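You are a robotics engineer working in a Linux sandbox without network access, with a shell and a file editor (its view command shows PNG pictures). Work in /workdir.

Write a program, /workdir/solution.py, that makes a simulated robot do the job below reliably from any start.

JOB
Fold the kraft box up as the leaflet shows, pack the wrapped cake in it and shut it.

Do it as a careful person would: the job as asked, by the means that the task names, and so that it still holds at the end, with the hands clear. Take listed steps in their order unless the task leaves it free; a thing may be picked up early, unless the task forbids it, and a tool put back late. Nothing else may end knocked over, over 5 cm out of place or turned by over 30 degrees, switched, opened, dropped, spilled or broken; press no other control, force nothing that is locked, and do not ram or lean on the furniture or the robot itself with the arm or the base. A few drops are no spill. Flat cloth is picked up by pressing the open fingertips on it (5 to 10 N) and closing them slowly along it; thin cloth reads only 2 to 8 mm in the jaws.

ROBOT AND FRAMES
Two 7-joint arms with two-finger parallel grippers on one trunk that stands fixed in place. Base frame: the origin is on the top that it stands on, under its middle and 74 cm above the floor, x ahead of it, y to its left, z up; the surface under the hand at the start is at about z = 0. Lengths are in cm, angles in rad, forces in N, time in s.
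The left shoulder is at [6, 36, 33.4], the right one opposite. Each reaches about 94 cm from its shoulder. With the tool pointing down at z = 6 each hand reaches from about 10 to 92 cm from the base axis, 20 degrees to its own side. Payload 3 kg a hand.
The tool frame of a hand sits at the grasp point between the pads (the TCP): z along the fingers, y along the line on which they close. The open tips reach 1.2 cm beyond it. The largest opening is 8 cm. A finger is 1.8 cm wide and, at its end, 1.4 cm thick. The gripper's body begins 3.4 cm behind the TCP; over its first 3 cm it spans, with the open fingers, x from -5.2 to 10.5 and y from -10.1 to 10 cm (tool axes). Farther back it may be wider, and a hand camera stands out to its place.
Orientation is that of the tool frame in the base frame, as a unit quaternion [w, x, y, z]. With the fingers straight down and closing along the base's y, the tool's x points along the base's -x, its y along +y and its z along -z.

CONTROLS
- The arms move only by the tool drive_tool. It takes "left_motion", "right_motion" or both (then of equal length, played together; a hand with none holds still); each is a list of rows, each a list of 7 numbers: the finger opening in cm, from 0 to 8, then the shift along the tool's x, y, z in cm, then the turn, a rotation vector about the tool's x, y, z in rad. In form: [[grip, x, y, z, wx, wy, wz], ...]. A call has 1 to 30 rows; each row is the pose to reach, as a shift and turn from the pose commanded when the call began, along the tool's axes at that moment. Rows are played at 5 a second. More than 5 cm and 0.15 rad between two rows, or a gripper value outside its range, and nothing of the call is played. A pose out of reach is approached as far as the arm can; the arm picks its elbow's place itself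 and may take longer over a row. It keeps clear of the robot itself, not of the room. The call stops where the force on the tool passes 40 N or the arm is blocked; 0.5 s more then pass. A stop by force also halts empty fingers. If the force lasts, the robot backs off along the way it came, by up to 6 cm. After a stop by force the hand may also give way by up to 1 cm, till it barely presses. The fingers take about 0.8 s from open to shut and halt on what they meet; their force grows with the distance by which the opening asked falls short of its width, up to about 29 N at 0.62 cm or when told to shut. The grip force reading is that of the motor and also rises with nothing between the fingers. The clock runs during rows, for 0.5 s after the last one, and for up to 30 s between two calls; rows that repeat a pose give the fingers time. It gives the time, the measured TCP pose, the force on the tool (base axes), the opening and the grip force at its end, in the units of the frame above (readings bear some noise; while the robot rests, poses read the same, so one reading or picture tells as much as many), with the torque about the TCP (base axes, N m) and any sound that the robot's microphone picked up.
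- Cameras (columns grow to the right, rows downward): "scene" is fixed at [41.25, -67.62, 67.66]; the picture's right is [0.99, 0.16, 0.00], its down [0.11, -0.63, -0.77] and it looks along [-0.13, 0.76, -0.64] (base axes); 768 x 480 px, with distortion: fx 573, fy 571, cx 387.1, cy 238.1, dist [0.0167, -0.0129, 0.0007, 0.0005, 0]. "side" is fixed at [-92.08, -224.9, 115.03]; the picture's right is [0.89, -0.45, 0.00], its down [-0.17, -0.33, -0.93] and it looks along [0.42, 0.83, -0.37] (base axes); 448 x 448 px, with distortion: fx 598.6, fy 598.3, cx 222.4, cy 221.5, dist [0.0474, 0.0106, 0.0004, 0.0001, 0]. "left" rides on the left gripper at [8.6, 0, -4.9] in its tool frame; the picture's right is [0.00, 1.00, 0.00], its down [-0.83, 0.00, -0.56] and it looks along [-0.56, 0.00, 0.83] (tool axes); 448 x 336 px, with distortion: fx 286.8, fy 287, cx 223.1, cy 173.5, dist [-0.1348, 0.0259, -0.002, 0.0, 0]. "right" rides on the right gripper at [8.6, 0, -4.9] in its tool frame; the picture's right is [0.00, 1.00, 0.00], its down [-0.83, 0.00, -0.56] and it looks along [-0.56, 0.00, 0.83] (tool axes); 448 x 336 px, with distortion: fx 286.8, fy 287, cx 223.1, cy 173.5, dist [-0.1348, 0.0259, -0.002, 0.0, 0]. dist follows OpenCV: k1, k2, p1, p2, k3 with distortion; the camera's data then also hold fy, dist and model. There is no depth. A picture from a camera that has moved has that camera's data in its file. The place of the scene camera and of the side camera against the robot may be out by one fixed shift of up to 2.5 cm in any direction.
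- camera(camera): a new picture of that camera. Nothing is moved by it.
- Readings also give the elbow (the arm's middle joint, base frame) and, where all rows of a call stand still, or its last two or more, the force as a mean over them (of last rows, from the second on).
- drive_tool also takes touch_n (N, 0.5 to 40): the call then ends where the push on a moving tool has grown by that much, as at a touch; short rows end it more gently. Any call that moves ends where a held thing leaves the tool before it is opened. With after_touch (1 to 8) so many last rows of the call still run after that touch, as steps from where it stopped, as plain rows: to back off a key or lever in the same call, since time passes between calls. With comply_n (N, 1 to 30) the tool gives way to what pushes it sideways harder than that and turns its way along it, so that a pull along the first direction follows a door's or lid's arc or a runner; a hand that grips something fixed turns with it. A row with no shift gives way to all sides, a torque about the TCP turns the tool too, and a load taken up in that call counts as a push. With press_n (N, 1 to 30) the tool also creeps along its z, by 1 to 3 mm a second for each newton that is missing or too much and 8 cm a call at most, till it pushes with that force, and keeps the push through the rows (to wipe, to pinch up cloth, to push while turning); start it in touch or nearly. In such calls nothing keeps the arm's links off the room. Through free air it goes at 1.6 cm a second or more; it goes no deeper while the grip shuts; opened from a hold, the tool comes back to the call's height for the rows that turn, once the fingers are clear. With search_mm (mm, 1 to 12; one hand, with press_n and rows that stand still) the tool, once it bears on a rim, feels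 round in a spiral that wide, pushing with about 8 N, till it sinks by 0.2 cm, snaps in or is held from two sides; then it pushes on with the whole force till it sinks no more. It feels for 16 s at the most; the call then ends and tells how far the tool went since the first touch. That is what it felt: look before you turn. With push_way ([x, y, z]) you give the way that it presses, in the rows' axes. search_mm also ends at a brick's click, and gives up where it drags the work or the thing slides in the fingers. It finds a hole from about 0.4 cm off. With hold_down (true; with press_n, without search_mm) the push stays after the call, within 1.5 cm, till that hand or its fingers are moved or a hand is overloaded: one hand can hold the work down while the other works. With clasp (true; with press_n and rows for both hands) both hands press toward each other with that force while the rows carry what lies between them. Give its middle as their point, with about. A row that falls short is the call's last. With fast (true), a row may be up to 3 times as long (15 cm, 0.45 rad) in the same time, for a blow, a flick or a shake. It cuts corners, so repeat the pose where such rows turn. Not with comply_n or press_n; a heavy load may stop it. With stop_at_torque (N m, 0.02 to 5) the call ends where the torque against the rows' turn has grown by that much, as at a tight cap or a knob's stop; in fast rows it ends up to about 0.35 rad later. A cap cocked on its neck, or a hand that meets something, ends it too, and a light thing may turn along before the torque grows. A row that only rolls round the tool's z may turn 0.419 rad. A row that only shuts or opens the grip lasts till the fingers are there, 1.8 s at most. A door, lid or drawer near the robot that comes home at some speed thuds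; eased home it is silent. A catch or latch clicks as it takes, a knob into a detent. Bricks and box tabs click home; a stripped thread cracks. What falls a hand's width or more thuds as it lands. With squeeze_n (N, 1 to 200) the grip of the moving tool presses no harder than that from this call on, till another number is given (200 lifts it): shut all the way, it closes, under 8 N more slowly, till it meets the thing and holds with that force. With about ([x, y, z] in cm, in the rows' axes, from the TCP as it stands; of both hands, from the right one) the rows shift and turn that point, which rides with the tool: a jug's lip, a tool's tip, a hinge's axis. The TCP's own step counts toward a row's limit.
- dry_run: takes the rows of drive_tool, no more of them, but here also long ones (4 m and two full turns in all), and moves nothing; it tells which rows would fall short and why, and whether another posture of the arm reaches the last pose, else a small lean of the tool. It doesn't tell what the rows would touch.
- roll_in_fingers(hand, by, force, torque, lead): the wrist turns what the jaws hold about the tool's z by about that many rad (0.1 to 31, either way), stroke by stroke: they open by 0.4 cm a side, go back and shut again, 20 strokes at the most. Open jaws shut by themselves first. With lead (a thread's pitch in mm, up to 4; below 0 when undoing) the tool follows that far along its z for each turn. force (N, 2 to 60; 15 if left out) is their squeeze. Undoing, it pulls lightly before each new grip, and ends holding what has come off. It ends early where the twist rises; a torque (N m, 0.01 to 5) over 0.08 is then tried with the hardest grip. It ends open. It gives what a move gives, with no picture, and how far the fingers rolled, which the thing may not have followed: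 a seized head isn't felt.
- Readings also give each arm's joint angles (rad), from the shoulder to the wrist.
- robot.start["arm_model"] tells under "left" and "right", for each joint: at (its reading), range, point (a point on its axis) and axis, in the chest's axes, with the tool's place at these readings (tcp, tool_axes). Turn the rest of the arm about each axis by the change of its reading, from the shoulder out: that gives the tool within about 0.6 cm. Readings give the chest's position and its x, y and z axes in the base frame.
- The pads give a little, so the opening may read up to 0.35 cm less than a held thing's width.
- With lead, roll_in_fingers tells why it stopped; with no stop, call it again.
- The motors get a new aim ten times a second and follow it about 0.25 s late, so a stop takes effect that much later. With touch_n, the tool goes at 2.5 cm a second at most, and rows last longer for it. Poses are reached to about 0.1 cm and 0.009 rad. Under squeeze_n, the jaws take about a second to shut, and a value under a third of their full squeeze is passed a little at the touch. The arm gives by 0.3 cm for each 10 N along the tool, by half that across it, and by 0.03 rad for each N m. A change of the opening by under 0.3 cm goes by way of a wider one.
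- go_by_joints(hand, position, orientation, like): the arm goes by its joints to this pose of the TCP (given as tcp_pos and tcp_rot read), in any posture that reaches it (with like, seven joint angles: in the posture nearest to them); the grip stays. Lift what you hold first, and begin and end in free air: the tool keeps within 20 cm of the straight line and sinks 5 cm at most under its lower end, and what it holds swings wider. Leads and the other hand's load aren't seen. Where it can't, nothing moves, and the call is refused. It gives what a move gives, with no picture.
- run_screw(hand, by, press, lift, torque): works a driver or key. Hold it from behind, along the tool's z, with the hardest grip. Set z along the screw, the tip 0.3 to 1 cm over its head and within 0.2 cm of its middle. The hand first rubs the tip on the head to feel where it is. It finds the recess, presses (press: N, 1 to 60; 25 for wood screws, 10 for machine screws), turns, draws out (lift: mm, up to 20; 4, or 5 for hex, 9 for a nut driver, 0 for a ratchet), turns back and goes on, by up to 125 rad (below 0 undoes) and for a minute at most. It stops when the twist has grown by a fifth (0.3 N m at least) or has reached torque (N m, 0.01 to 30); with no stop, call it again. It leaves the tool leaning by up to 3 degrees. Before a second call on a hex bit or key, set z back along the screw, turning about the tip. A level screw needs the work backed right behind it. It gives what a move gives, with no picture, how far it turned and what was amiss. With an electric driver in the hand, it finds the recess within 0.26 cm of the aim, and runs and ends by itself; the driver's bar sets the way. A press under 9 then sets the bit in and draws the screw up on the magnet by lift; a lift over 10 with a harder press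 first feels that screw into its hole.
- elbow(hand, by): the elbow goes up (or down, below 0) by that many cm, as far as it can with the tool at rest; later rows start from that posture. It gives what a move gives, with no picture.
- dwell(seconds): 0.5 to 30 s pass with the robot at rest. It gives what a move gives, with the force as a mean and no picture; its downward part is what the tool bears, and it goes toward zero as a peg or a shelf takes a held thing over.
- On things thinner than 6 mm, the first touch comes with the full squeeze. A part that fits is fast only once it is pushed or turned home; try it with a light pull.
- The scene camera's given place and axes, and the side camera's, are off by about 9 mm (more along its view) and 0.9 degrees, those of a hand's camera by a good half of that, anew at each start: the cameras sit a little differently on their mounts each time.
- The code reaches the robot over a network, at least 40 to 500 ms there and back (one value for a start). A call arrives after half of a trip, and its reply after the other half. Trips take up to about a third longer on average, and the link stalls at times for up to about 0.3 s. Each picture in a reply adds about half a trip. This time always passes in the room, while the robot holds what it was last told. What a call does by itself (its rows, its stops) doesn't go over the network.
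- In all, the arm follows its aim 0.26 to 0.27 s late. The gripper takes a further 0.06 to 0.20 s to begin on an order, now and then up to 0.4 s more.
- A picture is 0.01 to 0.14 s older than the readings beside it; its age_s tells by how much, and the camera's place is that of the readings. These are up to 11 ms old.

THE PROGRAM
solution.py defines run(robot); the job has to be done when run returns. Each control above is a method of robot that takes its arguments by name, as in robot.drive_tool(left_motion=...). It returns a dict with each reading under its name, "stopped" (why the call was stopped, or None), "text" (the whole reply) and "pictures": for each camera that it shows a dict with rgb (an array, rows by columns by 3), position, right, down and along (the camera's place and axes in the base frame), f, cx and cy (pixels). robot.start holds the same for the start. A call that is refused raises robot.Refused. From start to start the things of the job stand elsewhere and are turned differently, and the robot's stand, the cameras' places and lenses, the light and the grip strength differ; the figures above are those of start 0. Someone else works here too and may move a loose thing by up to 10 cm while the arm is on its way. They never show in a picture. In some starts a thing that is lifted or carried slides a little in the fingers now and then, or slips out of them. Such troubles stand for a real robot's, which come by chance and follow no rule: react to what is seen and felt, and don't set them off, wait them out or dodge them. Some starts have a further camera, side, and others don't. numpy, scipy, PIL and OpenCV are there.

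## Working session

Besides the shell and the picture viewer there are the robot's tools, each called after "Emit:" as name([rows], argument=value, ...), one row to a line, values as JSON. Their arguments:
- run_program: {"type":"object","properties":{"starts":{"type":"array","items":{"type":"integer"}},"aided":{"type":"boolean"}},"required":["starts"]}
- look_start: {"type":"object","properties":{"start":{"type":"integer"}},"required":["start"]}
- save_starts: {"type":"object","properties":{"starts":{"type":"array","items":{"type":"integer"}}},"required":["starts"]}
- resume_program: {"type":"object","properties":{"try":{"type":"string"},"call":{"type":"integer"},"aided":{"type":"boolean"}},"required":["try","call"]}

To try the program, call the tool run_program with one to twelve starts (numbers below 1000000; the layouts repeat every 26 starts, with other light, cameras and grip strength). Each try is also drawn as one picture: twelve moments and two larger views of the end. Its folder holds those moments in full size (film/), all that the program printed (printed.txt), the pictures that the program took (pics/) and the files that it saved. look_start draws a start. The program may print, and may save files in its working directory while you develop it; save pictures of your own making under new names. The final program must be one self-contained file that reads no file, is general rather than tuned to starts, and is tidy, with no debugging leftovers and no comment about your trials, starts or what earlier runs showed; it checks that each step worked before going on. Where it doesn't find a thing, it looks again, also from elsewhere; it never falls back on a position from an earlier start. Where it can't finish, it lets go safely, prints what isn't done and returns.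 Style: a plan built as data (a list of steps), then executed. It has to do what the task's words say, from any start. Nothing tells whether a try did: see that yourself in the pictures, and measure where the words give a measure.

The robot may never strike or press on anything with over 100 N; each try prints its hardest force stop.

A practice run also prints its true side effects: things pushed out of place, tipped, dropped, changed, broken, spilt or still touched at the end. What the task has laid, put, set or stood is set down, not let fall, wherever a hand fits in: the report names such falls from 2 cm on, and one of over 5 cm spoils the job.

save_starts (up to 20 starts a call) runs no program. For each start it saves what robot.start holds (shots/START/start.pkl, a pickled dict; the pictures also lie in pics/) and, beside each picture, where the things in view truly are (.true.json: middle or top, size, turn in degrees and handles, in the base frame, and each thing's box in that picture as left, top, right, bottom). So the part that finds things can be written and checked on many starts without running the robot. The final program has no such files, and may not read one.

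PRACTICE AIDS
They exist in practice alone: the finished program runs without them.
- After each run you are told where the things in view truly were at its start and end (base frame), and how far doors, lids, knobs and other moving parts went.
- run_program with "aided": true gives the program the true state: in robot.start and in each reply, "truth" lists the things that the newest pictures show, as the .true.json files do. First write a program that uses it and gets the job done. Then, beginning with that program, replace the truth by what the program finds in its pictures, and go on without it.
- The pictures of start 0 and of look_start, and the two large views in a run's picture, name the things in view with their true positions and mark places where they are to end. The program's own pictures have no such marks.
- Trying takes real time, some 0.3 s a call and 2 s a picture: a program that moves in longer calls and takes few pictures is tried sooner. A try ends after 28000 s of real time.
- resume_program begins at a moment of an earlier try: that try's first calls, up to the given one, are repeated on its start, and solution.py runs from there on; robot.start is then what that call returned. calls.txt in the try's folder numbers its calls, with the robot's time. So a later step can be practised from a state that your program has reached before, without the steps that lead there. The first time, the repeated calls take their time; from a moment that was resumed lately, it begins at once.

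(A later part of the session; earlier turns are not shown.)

View /workdir/runs/067_start29/film.png

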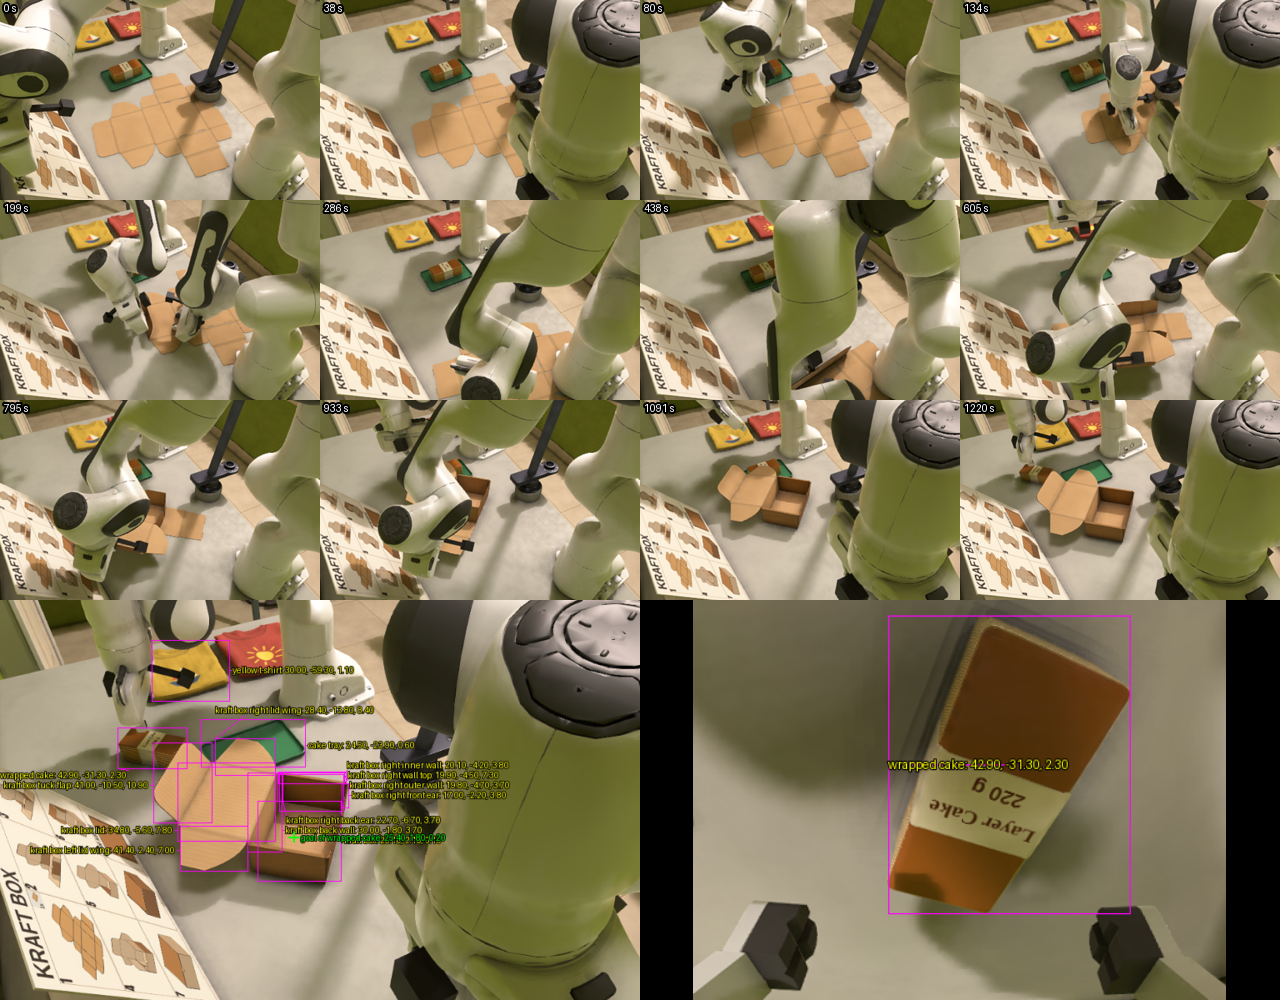

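```bash
cd /workdir; wc -l src/*.py
```

```text
   176 src/a_geo.py
   126 src/b_arm.py
   335 src/c_ops.py
   325 src/d_plan.py
   101 src/e_rig.py
   282 src/f_see.py
   584 src/g_run.py
    73 src/x_dev.py
  2002 total
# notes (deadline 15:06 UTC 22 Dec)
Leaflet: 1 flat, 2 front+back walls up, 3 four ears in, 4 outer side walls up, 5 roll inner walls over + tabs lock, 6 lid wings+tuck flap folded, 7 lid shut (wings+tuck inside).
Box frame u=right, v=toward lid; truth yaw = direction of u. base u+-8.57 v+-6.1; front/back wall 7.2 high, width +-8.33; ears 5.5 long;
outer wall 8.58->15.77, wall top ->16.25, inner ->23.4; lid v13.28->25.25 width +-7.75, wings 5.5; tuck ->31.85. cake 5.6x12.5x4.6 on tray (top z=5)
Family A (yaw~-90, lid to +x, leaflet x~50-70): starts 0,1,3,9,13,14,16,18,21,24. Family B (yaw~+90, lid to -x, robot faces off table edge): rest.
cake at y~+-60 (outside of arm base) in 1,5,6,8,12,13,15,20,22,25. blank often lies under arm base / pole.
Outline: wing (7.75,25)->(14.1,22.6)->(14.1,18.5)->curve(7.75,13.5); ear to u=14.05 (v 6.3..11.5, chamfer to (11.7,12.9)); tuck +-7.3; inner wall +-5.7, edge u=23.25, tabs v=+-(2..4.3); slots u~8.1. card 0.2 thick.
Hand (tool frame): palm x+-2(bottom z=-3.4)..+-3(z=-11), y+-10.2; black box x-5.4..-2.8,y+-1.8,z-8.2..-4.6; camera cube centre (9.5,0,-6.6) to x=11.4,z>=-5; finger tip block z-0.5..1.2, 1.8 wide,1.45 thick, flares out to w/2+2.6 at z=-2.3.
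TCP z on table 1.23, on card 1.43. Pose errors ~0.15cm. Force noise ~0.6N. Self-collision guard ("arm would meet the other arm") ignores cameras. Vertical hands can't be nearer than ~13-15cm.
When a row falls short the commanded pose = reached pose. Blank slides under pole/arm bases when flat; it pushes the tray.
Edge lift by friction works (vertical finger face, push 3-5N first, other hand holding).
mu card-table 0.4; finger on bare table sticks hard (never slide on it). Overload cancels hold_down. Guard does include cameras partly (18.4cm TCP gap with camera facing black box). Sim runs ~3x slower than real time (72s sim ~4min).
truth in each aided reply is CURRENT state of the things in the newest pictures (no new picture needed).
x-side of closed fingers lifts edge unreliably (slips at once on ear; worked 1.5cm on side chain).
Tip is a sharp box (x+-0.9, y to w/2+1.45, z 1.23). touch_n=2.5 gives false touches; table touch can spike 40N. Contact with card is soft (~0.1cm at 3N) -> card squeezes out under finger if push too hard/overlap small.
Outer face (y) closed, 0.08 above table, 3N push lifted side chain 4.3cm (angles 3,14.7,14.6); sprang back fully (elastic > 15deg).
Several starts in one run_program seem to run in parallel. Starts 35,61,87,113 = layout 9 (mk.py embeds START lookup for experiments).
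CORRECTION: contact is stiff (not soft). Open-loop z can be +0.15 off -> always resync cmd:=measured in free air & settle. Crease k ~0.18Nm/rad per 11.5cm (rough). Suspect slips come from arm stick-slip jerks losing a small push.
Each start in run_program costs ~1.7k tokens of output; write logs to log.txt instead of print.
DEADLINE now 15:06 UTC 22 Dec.
WORKS: edge lift, closed fingers x-face vertical, TCP z 1.27-1.31 (settled on measured), over-push 0.35cm (~7N), arc about hinge -> wing carried to 68deg on its end face.
Crease: 68.5->32.2 rest; 89.2->43.3; 29.7->10; i.e. rest ~0.536*(peak-8.4); no recovery with time. Chain (side flap) lift works w/ outer face over-push .25, lost at ~53deg total when radius too large. Wing pinch across width fails.
```

```bash
cd /workdir; cat src/a_geo.py src/b_arm.py
```

```text
import re
from contextlib import suppress
from functools import partial
from itertools import groupby, product

import cv2
import numpy as np
from scipy import ndimage, optimize, sparse
from scipy.linalg import block_diag
from scipy.sparse.csgraph import dijkstra
from scipy.spatial import cKDTree
from scipy.spatial.transform import Rotation

rad, norm = np.radians, np.linalg.norm
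EU, EV, UP = np.eye(3)
SIDE = {'left': 1, 'right': -1}
OTHER = {'left': 'right', 'right': 'left'}


class Failed(Exception):
    """A step did not do what it should."""


class Blocked(Failed):
    """There is no room for a move."""


class Refused(Failed):
    """The robot did not take a call."""


# ---------------------------------------------------------------- geometry

def vec(*x):
    return np.array(x, float)


def unit(v):
    return v / np.maximum(norm(v, axis=-1, keepdims=True), 1e-9)


def dot(a, b):
    return (a * b).sum(-1, keepdims=True)


def cos(degrees):
    return np.cos(rad(degrees))


def sin(degrees):
    return np.sin(rad(degrees))


def wrap(angle):
    return (angle + np.pi) % (2 * np.pi) - np.pi


def turn(rotvec):
    return Rotation.from_rotvec(rotvec).as_matrix()


def rotvec(R):
    return Rotation.from_matrix(R).as_rotvec()


def yawed(yaw):
    c, s, o = np.cos(yaw), np.sin(yaw), np.zeros_like(yaw)
    return np.stack([c, -s, o, s, c, o, o, o, o + 1], -1).reshape(np.shape(yaw) + (3, 3))


def tool(z, x):
    """Tool axes with the fingers along z and the camera on the side of x."""
    z = unit(np.asarray(z, float))
    x = unit(x - z * (x @ z))
    return np.c_[x, np.cross(z, x), z]


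def placed(place, points):
    """Points of a thing that stands at place (x, y, yaw), in the base frame; place may be an array."""
    return points @ np.swapaxes(yawed(place[..., 2]), -1, -2) + (place * [1, 1, 0])[..., None, :]


def posed(place, p, R):
    """A tool pose given in the frame of a thing at place, in the base frame."""
    Z = yawed(place[..., 2])
    return Z @ p + place * [1, 1, 0], Z @ R


def strides(a, b, step, angle=0.14):
    """The number of steps that the way from one waypoint (position, axes, opening) to another takes."""
    return max(1, int(np.ceil(max(norm(b[0] - a[0]) / step, norm(rotvec(a[1].T @ b[1])) / angle) - 1e-6)))


def between(a, b, count):
    """Waypoints in even steps from one waypoint to another."""
    spin, shares = rotvec(a[1].T @ b[1]), np.arange(1, count + 1) / count
    return [(a[0] + k * (b[0] - a[0]), a[1] @ turn(k * spin), a[2] + k * (b[2] - a[2])) for k in shares]


def apart(a, b):
    """How far two places of the box are from each other, at about its walls."""
    return norm([*(a - b)[:2], 12 * wrap(a[2] - b[2])])


def around(corners, step):
    """Points along a closed outline, at most step apart."""
    corners = np.asarray(corners, float)
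    return np.concatenate([np.linspace(a, b, int(np.ceil(norm(b - a) / step)), endpoint=False)
                           for a, b in zip(corners, np.roll(corners, -1, 0))])


def rect(u0, u1, v0, v1):
    return [(u0, v0), (u1, v0), (u1, v1), (u0, v1)]


# ---------------------------------------------------------------- the card
# Box frame: the middle of the base, u to the right, v toward the lid, z up.

CARD = 0.2
HALF_U, HALF_V, WALL = 8.58, 6.1, 7.18
EAR_U, TOP, INNER = 8.33, 0.48, 7.0
LID_V, LID, WING_U, WING, TUCK = HALF_V + WALL, 11.97, 7.75, 6.35, 6.6
TRAY, CAKE, LEAFLET = vec(13, 19, 1.2), vec(5.6, 12.5, 4.6), vec(42, 19.3, 26.5)
CAKE_GRIP, TRAY_FLOOR = 4.15, 0.4


def cut_panels():
    """Each panel of the flat blank: its parent, a point on its crease, its way out, its outline."""
    tuck_v, top_u = LID_V + LID, HALF_U + WALL
    tuck = [(7.35, 0), (7.35, 4.9), (6.8, 6.15), (5.5, TUCK + 0.1)]
    panels = {
        'base': (None, None, None, rect(-HALF_U, HALF_U, -HALF_V, HALF_V)),
        'front': ('base', -HALF_V * EV, -EV, rect(-EAR_U, EAR_U, -LID_V, -HALF_V)),
        'back': ('base', HALF_V * EV, EV, rect(-EAR_U, EAR_U, HALF_V, LID_V)),
        'lid': ('back', LID_V * EV, EV, rect(-WING_U, WING_U, LID_V, tuck_v)),
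        'tuck': ('lid', tuck_v * EV, EV, [(s * u, tuck_v + v) for s in (1, -1) for u, v in tuck[::s]])}
    ear = [(EAR_U, 6.3), (14, 6.3), (14, 11.5), (11.7, 12.9), (EAR_U, 13.1)]
    wing = [(WING_U, 13.5), (10, 14.1), (12, 15.6), (14.15, 18.4), (14.15, 22.5), (WING_U, 24.9)]
    inner = [(top_u + TOP + u, v) for u, v in ((0, -5.9), (INNER, -5.55), (INNER, 5.55), (0, 5.9))]
    for s in (1, -1):
        for name, parent, crease, outline in (
                ('front ear', 'front', EAR_U, [(u, -v) for u, v in ear]),
                ('back ear', 'back', EAR_U, ear),
                ('wing', 'lid', WING_U, wing),
                ('outer', 'base', HALF_U, rect(HALF_U, top_u, -HALF_V, HALF_V)),
                ('top', ('outer', s), top_u, rect(top_u, top_u + TOP, -HALF_V, HALF_V)),
                ('inner', ('top', s), top_u + TOP, inner)):
            panels[name, s] = (parent, s * crease * EU, s * EU, [(s * u, v) for u, v in outline])
    return panels


PANELS = cut_panels()


def hinged(angles):
    """Turn and shift of every panel from its flat place, for crease angles in degrees."""
    frames = {}
    for name, (parent, crease, way, _) in PANELS.items():
        R, t = np.eye(3), CARD / 2 * UP
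        if parent:
            R, t = frames[parent]
            bend = turn(np.cross(way, UP) * rad(angles.get(name, 0)))
            R, t = R @ bend, t + R @ (crease - bend @ crease)
        frames[name] = R, t
    return frames


def folded(angles):
    """Corners of every panel in the box frame."""
    return {name: np.pad(PANELS[name][3], ((0, 0), (0, 1))) @ R.T + t for name, (R, t) in hinged(angles).items()}


def card_points(*states):
    """Points along the card's edges, in all of the given states of its creases."""
    points = np.concatenate([around(c, 2.5) for angles in states for c in folded(angles).values()])
    return points[np.unique(np.round(points / 2.0), axis=0, return_index=True)[1]]


# ---------------------------------------------------------------- the arms

HAND = np.array(
    [(0, 0, 0, 1.6), (0, 0, -2.6, 2.4)]
    + [(0, y, z, 3.0) for y in (-7.4, -3.7, 0, 3.7, 7.4) for z in (-6.2, -9)]
    + [(-3.6, 0, -6.6, 2.4), (5, 0, -8, 1.9), (7.4, 0, -7.3, 1.9), (9.7, 0, -6.6, 2.1)]
    + [(0, 0, -14, 4.6), (0, 0, -18, 4.6), (0, 0, -22, 4.9), (0, 0, -25, 5.5)])
RADII = np.r_[HAND[:, 3], 4.8, 5.4, 6.2, 5.6, 5.2, 6.5, 6.5, 6.5, 7, 6.5, 6.5]
SWAY = np.r_[0.5 + 0 * HAND[:, 3], 0.5, 0.5, 0.5, 0.6, 0.7, 1, 1, 1.2, 1.2, 1, 0.7]
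LOWEST, HIGHEST = vec(-2.8, -1.65, -2.8, 0.75, -2.75, -0.5, -3.54), vec(2.8, 1.65, 2.8, 3.03, 2.75, 3, 1.97)
LEVER, ARM_LEVER = vec(10, 10, 10, 30, 10, 15, 15), vec(55, 55, 35, 45, 25, 25, 11)
LINKS = np.array([(0, 0, 0), (0, 0, 0), (0, 0, 31.6), (8.25, 0, 0), (-8.25, 0, 38.4), (0, 0, 0), (-8.8, 0, 10.7)])


def shoulder(hand):
    return vec(6, 36 * SIDE[hand], 33.4)


def cover(hand, p, R, elbow, wrist, fore, y6):
    """Centres of the spheres that cover an arm; fore runs along the forearm and y6 along the wrist's hinge."""
    S, mid, bulge = shoulder(hand), wrist - 22 * fore, -SIDE[hand] * y6
    links = [(p - 20.7 * R[..., 2] + wrist) / 2, wrist, *(wrist + (8 - k / 12) * bulge - k * fore for k in (0, 6, 12)),
             mid, (2 * mid + elbow) / 3, (mid + 2 * elbow) / 3, elbow, (2 * elbow + S) / 3, (elbow + 2 * S) / 3]
    return np.concatenate([p[..., None, :] + HAND[:, :3] @ np.swapaxes(R, -1, -2), np.stack(links, -2)], -2)


def linked(hand, q):
    """Tool poses for rows of joint angles, and each joint's place, frame and axis."""
    p, R, joints = shoulder(hand), np.eye(3), []
    for i, link in enumerate(LINKS):
        axis = EV if i % 2 else -SIDE[hand] * UP
        p, R = p + R @ link, R @ turn(q[:, i:i + 1] * axis)
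        joints.append((p, R, R @ axis))
    return p + 10 * R[..., 2], R, joints


def forward(hand, q):
    """Tool poses and covering spheres for rows of joint angles."""
    p, R, joints = linked(hand, q)
    return p, R, cover(hand, p, R, joints[3][0], joints[4][0], joints[4][1][..., 2], joints[4][1][..., 1])


def follow(hand, q, p, R):
    """Rows of joint angles after the tool has been driven to poses close by: the arm takes the least change of its joints."""
    for _ in range(2):
        at, axes, joints = linked(hand, q)
        J = np.stack([np.c_[np.cross(axis, at - point) / 100, axis] for point, _, axis in joints], -1)
        miss = np.c_[(p - at) / 100, rotvec(R @ np.swapaxes(axes, 1, 2))]
        q = q + dot(np.swapaxes(J, 1, 2), np.linalg.solve(J @ np.swapaxes(J, 1, 2) + 1e-5 * np.eye(6), miss[..., None]).swapaxes(1, 2))[..., 0]
    return q


def spun(v, axis, angle):
    along = dot(v, axis) * axis
    return along + np.cos(angle) * (v - along) + np.sin(angle) * np.cross(axis, v)


def spare_reach(q):
    """How far joint angles are from the ends of their ranges, roughly in cm at the tool."""
    return np.minimum((q - LOWEST) * LEVER, (HIGHEST - q) * LEVER).min(-1)


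def posture(hand, p, R):
    """The elbow-up posture for tool poses: joint angles, spare reach, spheres."""
    s, S, x, z = SIDE[hand], shoulder(hand), R[..., 0], R[..., 2]
    a, b = np.hypot(31.6, 8.25), np.hypot(38.4, 8.25)
    lead_a, lead_b = np.arctan2(8.25, 31.6), np.arctan2(8.25, 38.4)
    flange = p - 20.7 * z
    offset = ahead = unit(np.cross(z, np.cross(UP, flange - S)))
    aside = np.cross(ahead, z)
    for last in (False, False, False, True):
        wrist = flange - 8.8 * offset
        d = wrist - S
        out, D = unit(d * [1, 1, 0]), np.clip(norm(d, axis=-1, keepdims=True), 8, 71.5)
        q2 = np.arctan2(dot(d, out), d[..., 2:]) - np.arccos((a * a + D * D - b * b) / (2 * a * D)) - lead_a
        q4 = np.pi + lead_a + lead_b - np.arccos((a * a + b * b - D * D) / (2 * a * b))
        fore = out * np.sin(q2 + q4) + UP * np.cos(q2 + q4)
        if not last:
            u, v = dot(fore, ahead), dot(fore, aside)
            offset = unit(v * aside + ahead * (u + (0.3 - np.minimum(u, 0)) * np.maximum(1 - (v / 0.4) ** 2, 0)))
    line, y6 = unit(d), np.cross(offset, z)
    level = dot(fore, line) * dot(line, y6)
    u, v = dot(fore, y6) - level, dot(np.cross(line, fore), y6)
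    share = -level / np.maximum(np.hypot(u, v), 1e-9)
    swing = np.arctan2(v, u) - np.copysign(np.arccos(np.clip(share, -1, 1)), v)
    fore, y4, upper, bent = (spun(w, line, swing) for w in (
        fore, np.cross(UP, out), *(out * np.sin(k) + UP * np.cos(k) for k in (q2, q2 + lead_a))))
    y2 = unit(np.cross(UP, upper + 1e-6 * out))
    y2 = y2 * np.copysign(1, dot(y2, y4))
    q = np.concatenate([
        s * np.arctan2(y2[..., :1], y2[..., 1:2]), np.arctan2(dot(upper, np.cross(y2, UP)), upper[..., 2:]),
        -s * np.arctan2(dot(y4, np.cross(upper, y2)), dot(y4, y2)), q4,
        -s * np.arctan2(dot(y6, np.cross(fore, y4)), dot(y6, y4)), np.arctan2(dot(fore, offset), dot(fore, z)),
        wrap(-s * np.arctan2(dot(x, y6), -dot(x, offset)) + 0.785) - 0.785], -1)
    spare = np.minimum.reduce([spare_reach(q), 10 * (1 - abs(swing[..., 0])), 20 * (0.97 - abs(share[..., 0]))])
    return q, spare, cover(hand, p, R, S + a * bent, wrist, fore, y6)


def arm_gap(P, Q, radii=RADII):
    """Least gap between two arms' spheres."""
    d = (P * P).sum(-1)[..., :, None] + (Q * Q).sum(-1)[..., None, :] - 2 * P @ np.swapaxes(Q, -1, -2)
    return (np.sqrt(np.maximum(d, 0)) - radii[:, None] - radii).min((-1, -2))


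def body_gap(P, own=0):
    """Distance of points to the robot's mast and its arms' columns, but for the column on side own."""
    x, y, z = P[..., 0], P[..., 1], P[..., 2]
    d = np.minimum(np.maximum(np.hypot(np.maximum(x, np.minimum(0, x + 8)), y) - 5.5, z - 11),
                   np.hypot((x + 0.4 * np.maximum(z - 8, 0)) * 0.93, y) - np.interp(z, [12, 22], [3.3, 5.4]))
    for s in (1, -1):
        d = np.minimum(d, np.maximum(np.hypot(np.maximum(x - 6, np.minimum(0, x + 1)), y - 36 * s) - 9.3, z - 14))
        if s != own:
            r = np.hypot(x - 6, y - 36 * s)
            d = np.minimum(d, np.minimum(np.maximum(r - 7.5, z - 33), np.hypot(r, z - 33.4) - 14.8))
    return d


def block_gap(P, place, size, sloped=False):
    """Distance of points to a block on the table; a sloped one leans back along its y."""
    X = (P - place * [1, 1, 0]) @ yawed(place[2])
    u, v, w = abs(X[..., 0]) - size[0] / 2, abs(X[..., 1]) - size[1] / 2, X[..., 2] - size[2]
    d = np.sqrt(np.maximum(u, 0) ** 2 + np.maximum(v, 0) ** 2 + np.maximum(w, 0) ** 2)
    d = d + np.minimum(np.maximum(np.maximum(u, v), w), 0)
    return np.maximum(d, 0.46 * X[..., 2] - 0.89 * (X[..., 1] + size[1] / 2)) if sloped else d
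```

```bash
cd /workdir; cat src/c_ops.py
```

```text
# ---------------------------------------------------------------- the folds, as data
# A fold is a list of moves in the box frame. A move is (kind, paths, options); paths gives each of the
# roles 'work' and 'hold' its waypoints (position, axes, opening).

TIP, FINGER_X, FINGER_Y = 1.23, 0.9, 1.45
BOTH = 1, -1
PINCHES = {'front': [(0, 0, 1), (0, 0, -1), (1, 30, 1), (-1, 30, 1)],
           'tuck': [(0, 0, 1), (0, 0, -1), (1, 25, 1), (-1, 25, 1), (1, 25, -1), (-1, 25, -1)]}
PRESSES = [(u, v, yaw) for u, v in ((0, 0), (0, 19), (0, -9.5), (12, 0), (-12, 0), (19.5, 0), (-19.5, 0))
           for yaw in (0, 90, 180, 270)]
# Ways to hold the blank down beside the working hand: turn, lean, side of the camera, sideways shift.
STAYS = sorted({(s * yaw, lean, flip, s * off) for s in BOTH for yaw, lean, flips, off in (
    (0, 10, BOTH, 0), (0, 25, BOTH, 0), (0, 40, [-1], 0), (30, 10, BOTH, 0), (30, 40, [-1], 0),
    (30, 40, [-1], -3.5), (55, 25, BOTH, 0), (55, 25, [1], -3.5)) for flip in flips})


def move(kind, options=None, **paths):
    return kind, {role: p if isinstance(p, list) else [p] for role, p in paths.items()}, options or {}


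def pause(seconds):
    return move('wait', dict(seconds=seconds))


def fold(moves, states, after, grasp=None, ground=(), mishaps=()):
    """states: the crease angles that the card passes through; after: those it ends with, or else mishaps;
    grasp: how the other hand holds the box meanwhile; ground: points that need the table under them."""
    return dict(moves=moves, states=states, after=after, grasp=grasp, mishaps=mishaps,
                ground=np.array([(u, v, 0) for u, v in [*rect(-6, 6, -4, 4), *ground]], float))


def rest(angle):
    """The angle that a crease springs back to."""
    return round(0.62 * (angle - 10))


def shifted(way, by, opening=None):
    return way[0] + by, way[1], way[2] if opening is None else opening


def backed(way, by, opening=None):
    return shifted(way, -by * way[1][:, 2], opening)


def on_panel(angles, name, point, z, x, opening=0):
    """A waypoint that is fixed to a panel; point, z and x are given as the blank lies flat."""
    R, t = hinged(angles)[name]
    return R @ point + t, R @ tool(z, x), opening


def chain(back, pitch, heading):
    """Crease angles from the slopes of the back wall, the lid and the tuck flap."""
    return {'back': back, 'lid': pitch - back, 'tuck': heading - pitch}


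def while_held(state, flap):
    if flap == 'front':
        return {'front': 90}
    if state.get('back', 0) < 30:
        return chain(0, 0, 68)
    return chain(84, 3, 68)


def pinch_way(angles, flap, end, lean, flip):
    """The jaws on a raised flap: at its middle, or toward one end and leaning away over it."""
    _, crease, way, _ = PANELS[flap]
    depth, off = (5.8 if end else 5.1, 5.5) if flap == 'front' else (5.1 if end else 4.7, 4.3)
    along = (end or 1) * EU
    return on_panel(angles, flap, crease + depth * way + end * off * EU, -sin(lean) * along - cos(lean) * way, flip * along)


def press_way(u, v, yaw):
    """An edge of the shut fingers on the flat card."""
    R = tool(-UP, vec(cos(yaw), sin(yaw), 0)) @ turn(rad(15) * EU)
    return vec(u, v, CARD) - R @ vec(0, FINGER_Y, TIP), R, 0


def grasp_way(state, grasp):
    return press_way(*grasp) if grasp in PRESSES else pinch_way(while_held(state, grasp[0]), *grasp)


def pinch_path(state, grasp):
    """The waypoints from a free flap to the flap as it is held; the first has the jaws at a slant that they can take."""
    flap, held = grasp[0], while_held(state, grasp[0])
    free = {name: state.get(name, 0) for name in held}
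    slope = sum(free.values())
    near = {**free, flap: free[flap] + np.clip(slope, 62, 105) - slope}
    path = [pinch_way({n: near[n] + k * (held[n] - near[n]) for n in held}, *grasp) for k in np.linspace(0, 1, 5)]
    return [(pinch_way(free, *grasp)[0], *path[0][1:]), *path]


def hand_gap(way, points):
    """Gap between the body of a hand and raised points of the card."""
    centres, points = way[0] + HAND[2:, :3] @ way[1].T, points[points[:, 2] > 1]
    return (cKDTree(points).query(centres)[0] - HAND[2:, 3]).min()


def rolled(way, side, angle, pivot):
    """A waypoint that rides on the box as its one side is lifted about a line pivot cm toward the other."""
    R, at = turn(-side * rad(angle) * EV), -side * pivot * EU
    return at + R @ (way[0] - at), R @ way[1], way[2]


def nose_on(angles, name, along, flip):
    """Gives the waypoints that put the side of the shut fingers behind a flap, r cm from its crease."""
    parent, crease, way, _ = PANELS[name]
    Rp, tp = hinged(angles)[parent]

    def nose(angle, r, lean=22, lift=0.0):
        R = tool(-sin(lean) * way - cos(lean) * UP, flip * way)
        corner = (r * cos(angle) + 0.1 * sin(angle)) * way + (r * sin(angle) - 0.1 * cos(angle) + lift) * UP
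        return Rp @ (crease + along + corner - R @ vec(-flip * FINGER_X, 0, TIP)) + tp, Rp @ R, 0

    return nose


def jaws_at(way, flip, point, across, lean, opening):
    """Jaws that close along way and lean out along it; point lies on the line of their tips, across cm beyond its middle."""
    z, y = -sin(lean) * way - cos(lean) * UP, cos(lean) * way - sin(lean) * UP
    return point - TIP * z - across * y, tool(z, flip * np.cross(way, UP)), opening


def astride(way, flip, near, far):
    """Jaws that have one fingertip on each of two points."""
    lean = np.degrees(np.arctan2(near[2] - far[2], (far - near) @ way))
    return jaws_at(way, flip, (near + far) / 2, 0, lean, norm(far - near))


def leave(nose, angle):
    return move('go', work=[nose(a, 4.5) for a in np.linspace(angle - 20, angle / 2 - 15, 4)] + [nose(angle / 2 - 5, 11, 10)])


def lift_flap(state, name, share, flip, how):
    """Hold the blank down; catch the edge of a flap with the side of the fingers and push the flap upright."""
    _, crease, way, _ = PANELS[name]
    edge, goal, along = (WALL, 105, 6 * share) if name == 'front' else (TUCK, 112, 4.4 * share)
    hold_turn, hold_lean, hold_flip, off = how
    off *= -way[1]
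    if state.get(name, 0) > 35 or abs(along + off) > 6.1:
        return None
    nose, away = nose_on({}, name, along * EU, flip), yawed(rad(hold_turn)) @ -way
    R = tool(-sin(hold_lean) * away - cos(hold_lean) * UP, hold_flip * away)
    stay = crease + (along + off) * EU - 11.2 * way + CARD * UP - R @ vec(hold_flip * FINGER_X, 0, TIP), R, 4
    catch = [move('enter', work=nose(0, edge + 1.5, lift=10))] if state.get(name, 0) > 10 else [
        move('enter', work=nose(0, edge + 0.9, 0, 7)),
        move('settle', work=[nose(0, edge + 0.9, 0, 0.6), nose(0, edge + 0.8, 0, 0.05)]),
        move('catch', dict(force=12.5), work=nose(0, edge - 0.65, 0, 0.05)),
        move('go', work=[nose(a, edge - 0.65, 0, 0.05) for a in np.linspace(7, 42, 6)]),
        move('go', work=nose(0, edge + 1.5, 10, 5))]
    over = [nose(a, np.interp(a, [9, 50, 100], [edge - 0.6, edge - 2, 3.8])) for a in np.linspace(9, goal, goal // 7)]
    moves = [move('enter', hold=shifted(stay, 7 * UP)), move('press', dict(force=27), hold=stay), *catch,
             move('go', work=[nose(9, edge + 1.2), *over]), pause(4), leave(nose, goal), move('go', hold=shifted(stay, 8 * UP))]
    states = [{**state, name: a} for a in (0, 45, 90, goal)]
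    if hand_gap(stay, card_points(*states[1:])) > 0.8:
        return fold(moves, states[:3], {name: rest(goal)}, None, [(crease + k * way)[:2] for k in (3, -12)], [{name: 22}])


def raise_walls(state, pinch, along, flip):
    """Fold the front wall flat and hold the base by it; push the lid up to it by the tuck flap, so the back wall folds."""
    grasp, nose = ('tuck', *pinch), nose_on({}, 'front', along * EU, flip)

    def tuck(back, pitch, heading):
        return pinch_way(chain(back, pitch, heading), *grasp)

    def taut(angle):
        return shifted(tuck(angle, angle, 56 + 0.6 * angle), vec(0, 0.7, 0.5 * sin(angle)))

    over = [(b, max(b - 136, -12), 62) for b in (60, 75, 90, 105, 120, 130, 138)]
    moves = [
        move('enter', work=nose(30, WALL + 0.8, 3, 7)),
        move('go', work=[nose(30, WALL + 0.8, 3), *(nose(a, 5, max(3, (a - 84) / 3)) for a in np.linspace(60, 150, 10))]),
        move('bear', dict(force=13), work=[]),
        move('go', dict(step=2.5), hold=[taut(a) for a in (3, 3, 3, 10, 20, 30, 40, 50, 60, 70)]),
        pause(4),
        move('go', dict(step=4.9), hold=[*map(taut, (60, 50, 40, 30, 20, 12)), tuck(27, 1, 58)]),
        move('go', dict(step=1), hold=tuck(45, -12, 60)),
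        move('go', dict(step=1.5), hold=[tuck(*k) for k in over]),
        pause(5),
        move('go', hold=[tuck(b, 3, 68) for b in (120, 105, 84)]),
        move('lift', work=[]),
        move('go', work=[nose(a, 4.5, (a - 80) / 3) for a in (145, 120, 95, 80)] + [nose(85, 11, 0)])]
    front = {'front': 95, **{('front ear', s): -35 for s in BOTH}}
    after = {**front, **chain(66, -11, 49)}
    states = [state, {**state, 'front': 90, **chain(70, 70, 98)}, {**state, **after}]
    if state.get('back', 0) < 50:
        return fold(moves, states, after, grasp, [(0, 6)], [front, {**front, **chain(25, -15, 48)}, after])


def turn_ear(state, pinch, wall, s, flip):
    """Take an ear between the fingers from above and turn it well past square."""
    name, w = (wall + ' ear', s), 1 if wall == 'back' else -1
    now = state.get(name, 0)

    def fork(angle, opening=0, lift=0):
        point = vec(s * (EAR_U + 4.2), w * (HALF_V + 5.4 + lift), 0)
        return on_panel({wall: 88, name: angle}, name, point, -w * EV, flip * s * EU, opening)

    moves = [
        move('go', hold=pinch_way(chain(87, 3, 68), 'tuck', *pinch)),
        move('enter', work=fork(now, 5, 8)),
        move('go', work=fork(now, 5)),
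        move('pinch', dict(force=10), work=fork(now)),
        move('carry', work=[fork(a) for a in np.linspace(now, 140, 10)[1:]]),
        pause(5),
        move('go', work=[fork(a) for a in (125, 110, 95, 82)] + [fork(82, 2.5)] * 3 + [fork(82, 2.5, 6)])]
    if now < 65 and state.get(('outer', s), 0) < 80:
        return fold(moves, [{**state, **while_held(state, 'tuck')}], {name: 81}, ('tuck', *pinch), mishaps=[{name: 35}])


def roll_side(state, pinch, s, flip):
    """Tip the box to get under a side's three panels, curl them over the ears and squeeze the inner wall home."""
    def at(u, z):
        return vec(s * u, 0, z)

    def inner(outer, heading, r):
        mid = (outer + heading) / 2
        return at(HALF_U + WALL * cos(outer) + TOP * cos(mid) + r * cos(heading) + 0.1 * sin(heading),
                  0.1 + WALL * sin(outer) + TOP * sin(mid) + r * sin(heading) - 0.1 * cos(heading))

    def vee(outer, heading, r, height):
        return astride(s * EU, flip, inner(outer, heading, r), at(HALF_U + height * cos(outer) + 0.1, 0.1 + height * sin(outer)))

    jaws = partial(jaws_at, s * EU, flip)
    grasp = ('tuck', *pinch)
    stay = pinch_way(chain(83, 22, 75), *grasp)
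    lifts = [(8, jaws(at(21, 3.5), 4, 30, 8)), (4, jaws(at(20.6, 5), 4, 30, 8)), (0, jaws(inner(24, 42, 5.2), 4, 28, 8))]
    curl = [jaws(inner(o, h, 5), g / 2, 25, g) for o, h, g in ((36, 62, 8), (48, 84, 7), (60, 108, 6), (72, 132, 5), (82, 155, 4))]
    again = [jaws(inner(o, h, 5), -3.5 - FINGER_Y, 40, 7) for o, h in ((45, 85), (58, 110), (68, 132))]
    squeeze = [vee(*k) for k in ((76, 152, 4.5, 5.7), (85, 180, 4.3, 5), (89, 210, 4.3, 4), (90, 240, 4.3, 3.3), (90, 258, 4.3, 3.1))]
    home = jaws(at(HALF_U - TOP / 2, 3.2), 0, 0, 0.72)
    behind = [jaws(at(20, 15), -5, 35, 7), jaws(at(19, 10), -5, 40, 7)]
    scoop = [
        move('go', hold=[stay, rolled(stay, s, 10, 11)]),
        move('travel', work=jaws(at(26.5, 9), 4, 30, 8)),
        move('settle', work=jaws(at(24.5, 4.5), 4, 30, 8)),
        move('go', dict(step=1.5), work=[jaws(at(23, 1.6), 4, 30, 8), jaws(at(21.1, 1.6), 4, 30, 8)]),
        move('go', dict(step=1.5), work=[w for _, w in lifts], hold=[rolled(stay, s, a, 11) for a, _ in lifts]),
        *[move('go', dict(step=1.5), work=w) for w in curl],
        pause(2),
        move('go', work=[curl[-2], curl[-3], jaws(at(17, 11), 3.5, 25, 7), jaws(at(19, 16), 3.5, 30, 7), *behind])]
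    moves = [
        *(scoop if state.get(('outer', s), 0) < 35 else [move('go', hold=stay), move('travel', work=behind[1])]),
        *[move('go', dict(step=1.5), work=w) for w in again],
        *[move('go', dict(step=1), work=w) for w in squeeze],
        move('click', work=home),
        move('go', work=[shifted(home, 0, 3), shifted(home, 0, 3), shifted(home, 9 * UP, 3)]),
        move('go', hold=grasp_way(state, grasp))]
    held = {**state, **while_held(state, 'tuck')}
    shut = {'back': 85, 'lid': -85, 'front': 85, **{(name, s): 90 for name in ('outer', 'top', 'inner', 'front ear', 'back ear')}}
    mishaps = [dict(zip([('outer', s), ('top', s), ('inner', s)], angles))
               for angles in ((20, 8, 3), (48, 22, 5), (50, 30, 60), (79, 65, 110))]
    if state.get(('outer', s), 0) < 80:
        states = [held, {**held, ('outer', s): 10}, {**held, ('outer', s): 40, ('top', s): 15}]
        return fold(moves, states, shut, grasp, mishaps=mishaps)


def fold_wing(state, pinch, s, flip):
    """Hold the lid out level by the tuck flap, and push a wing so far over that it springs back to square."""
    held, name = {**state, **while_held(state, 'tuck')}, ('wing', s)
    nose = nose_on(held, name, 17.3 * EV, flip)
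    over = [nose(a, 4.2, np.interp(a, [30, 90, 160], [45, 25, 19])) for a in np.linspace(-20, 160, 16)]
    under = [nose(a, r, 45) for a, r in ((-25, WING + 2.5), (-35, WING + 0.7), (-38, 5.3))]
    moves = [move('enter', work=nose(0, WING + 2.5, 45, 4)), move('go', dict(step=2), work=under + over),
             pause(4), leave(nose, 160)]
    if state.get(name, 0) < 85:
        return fold(moves, [held, {**held, name: 90}], {name: 93}, ('tuck', *pinch), mishaps=[{name: 45}])


def cake_grip(along, flip, lean=0, askew=0):
    """The jaws across the cake, in the cake's frame."""
    return vec(0, along, CAKE_GRIP), yawed(rad(askew)) @ tool(-UP, flip * EV) @ turn(rad(lean) * EV), 8


def lower_cake(state, flip):
    """Set the cake down in the middle of the box."""
    grip = vec(0, 0.1, CARD + CAKE_GRIP), tool(-UP, flip * EU), 0
    moves = [move('travel', work=shifted(grip, 9.5 * UP)), move('set down', work=shifted(grip, 0, 6.6)),
             move('go', work=shifted(grip, 11 * UP, 6.6))]
    if 'cake' not in state:
        return fold(moves, [state], {'cake': 1})


def shut_lid(state, flip):
    """Swing the lid up by its tuck flap; then ride it down between the jaws, which bend the flap in behind the front wall."""
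    def out(angle):
        return vec(0, cos(angle), sin(angle))

    def on_lid(pitch, from_end):
        return vec(0, HALF_V, 0.1) + WALL * out(85) + (LID - from_end) * out(pitch) + 0.1 * out(pitch - 90)

    def on_tuck(pitch, bend, r, off=0.0):
        return on_lid(pitch, 0) - 0.1 * out(pitch - 90) + r * out(pitch + bend) + (0.1 + off) * out(pitch + bend - 90)

    def shove(pitch, bend, r, lean):
        off = FINGER_Y / 2 * abs(sin(pitch + bend + lean))
        return jaws_at(EV, flip, on_tuck(pitch, bend, r, off), -4 - FINGER_Y / 2, lean, 8)

    def ride(pitch, bend, from_end, r):
        return astride(EV, flip, on_tuck(pitch, bend, r), on_lid(pitch, from_end))

    def push(pitch, from_end, lean):
        return jaws_at(EV, flip, on_lid(pitch, from_end), 4, lean, 8)

    def slowly(*ways):
        return [move('go', dict(step=0.7), work=list(ways))]

    swing = [shove(p, 57 + p / 10, np.interp(p, [0, 70, 106], [3.8, 4.3, 5.6]), max(25, 40 - p / 3)) for p in range(2, 107, 13)]
    behind = shifted(swing[0], 2.5 * EV)
    moves = [
        move('enter', work=backed(behind, 7)),
        move('go', work=behind),
        *slowly(*swing),
        *slowly(*(ride(*k) for k in ((114, 70, 3.4, 5.2), (120, 82, 4.2, 5.3), (125, 96, 4.6, 5.3), (129, 109, 4.8, 5.3)))),
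        pause(3),
        *slowly(*(ride(pitch, 109, 4.8, 5.3) for pitch in (135, 141, 146))),
        *slowly(ride(153, 107, 5.5, 4.1)),
        *slowly(*(push(*k) for k in ((158, 6, -6), (165, 5.5, 0), (172, 4, 0)))),
        move('touch', dict(force=6), work=push(184, 3, 0)),
        pause(8),
        move('go', work=shifted(push(180, 3, 0), 9 * UP))]
    after = {'lid': 95, 'tuck': 85}
    if state['back'] + state['lid'] < 170:
        states = [state, {**state, 'lid': 5}, {**state, **after}]
        return fold(moves, states, after, mishaps=[{'lid': angle} for angle in (-40, 0, 35, 65)])


def above_table(job):
    ways = [way for _, paths, _ in job['moves'] for path in paths.values() for way in path]
    return min((p[2] + HAND[2:, :3] @ R[2] - HAND[2:, 3]).min() for p, R, _ in ways) > 0


def variants(build, state, *choices):
    return [dict(job, choice=c) for c in product(*choices) if (job := build(state, *c)) and above_table(job)]
```

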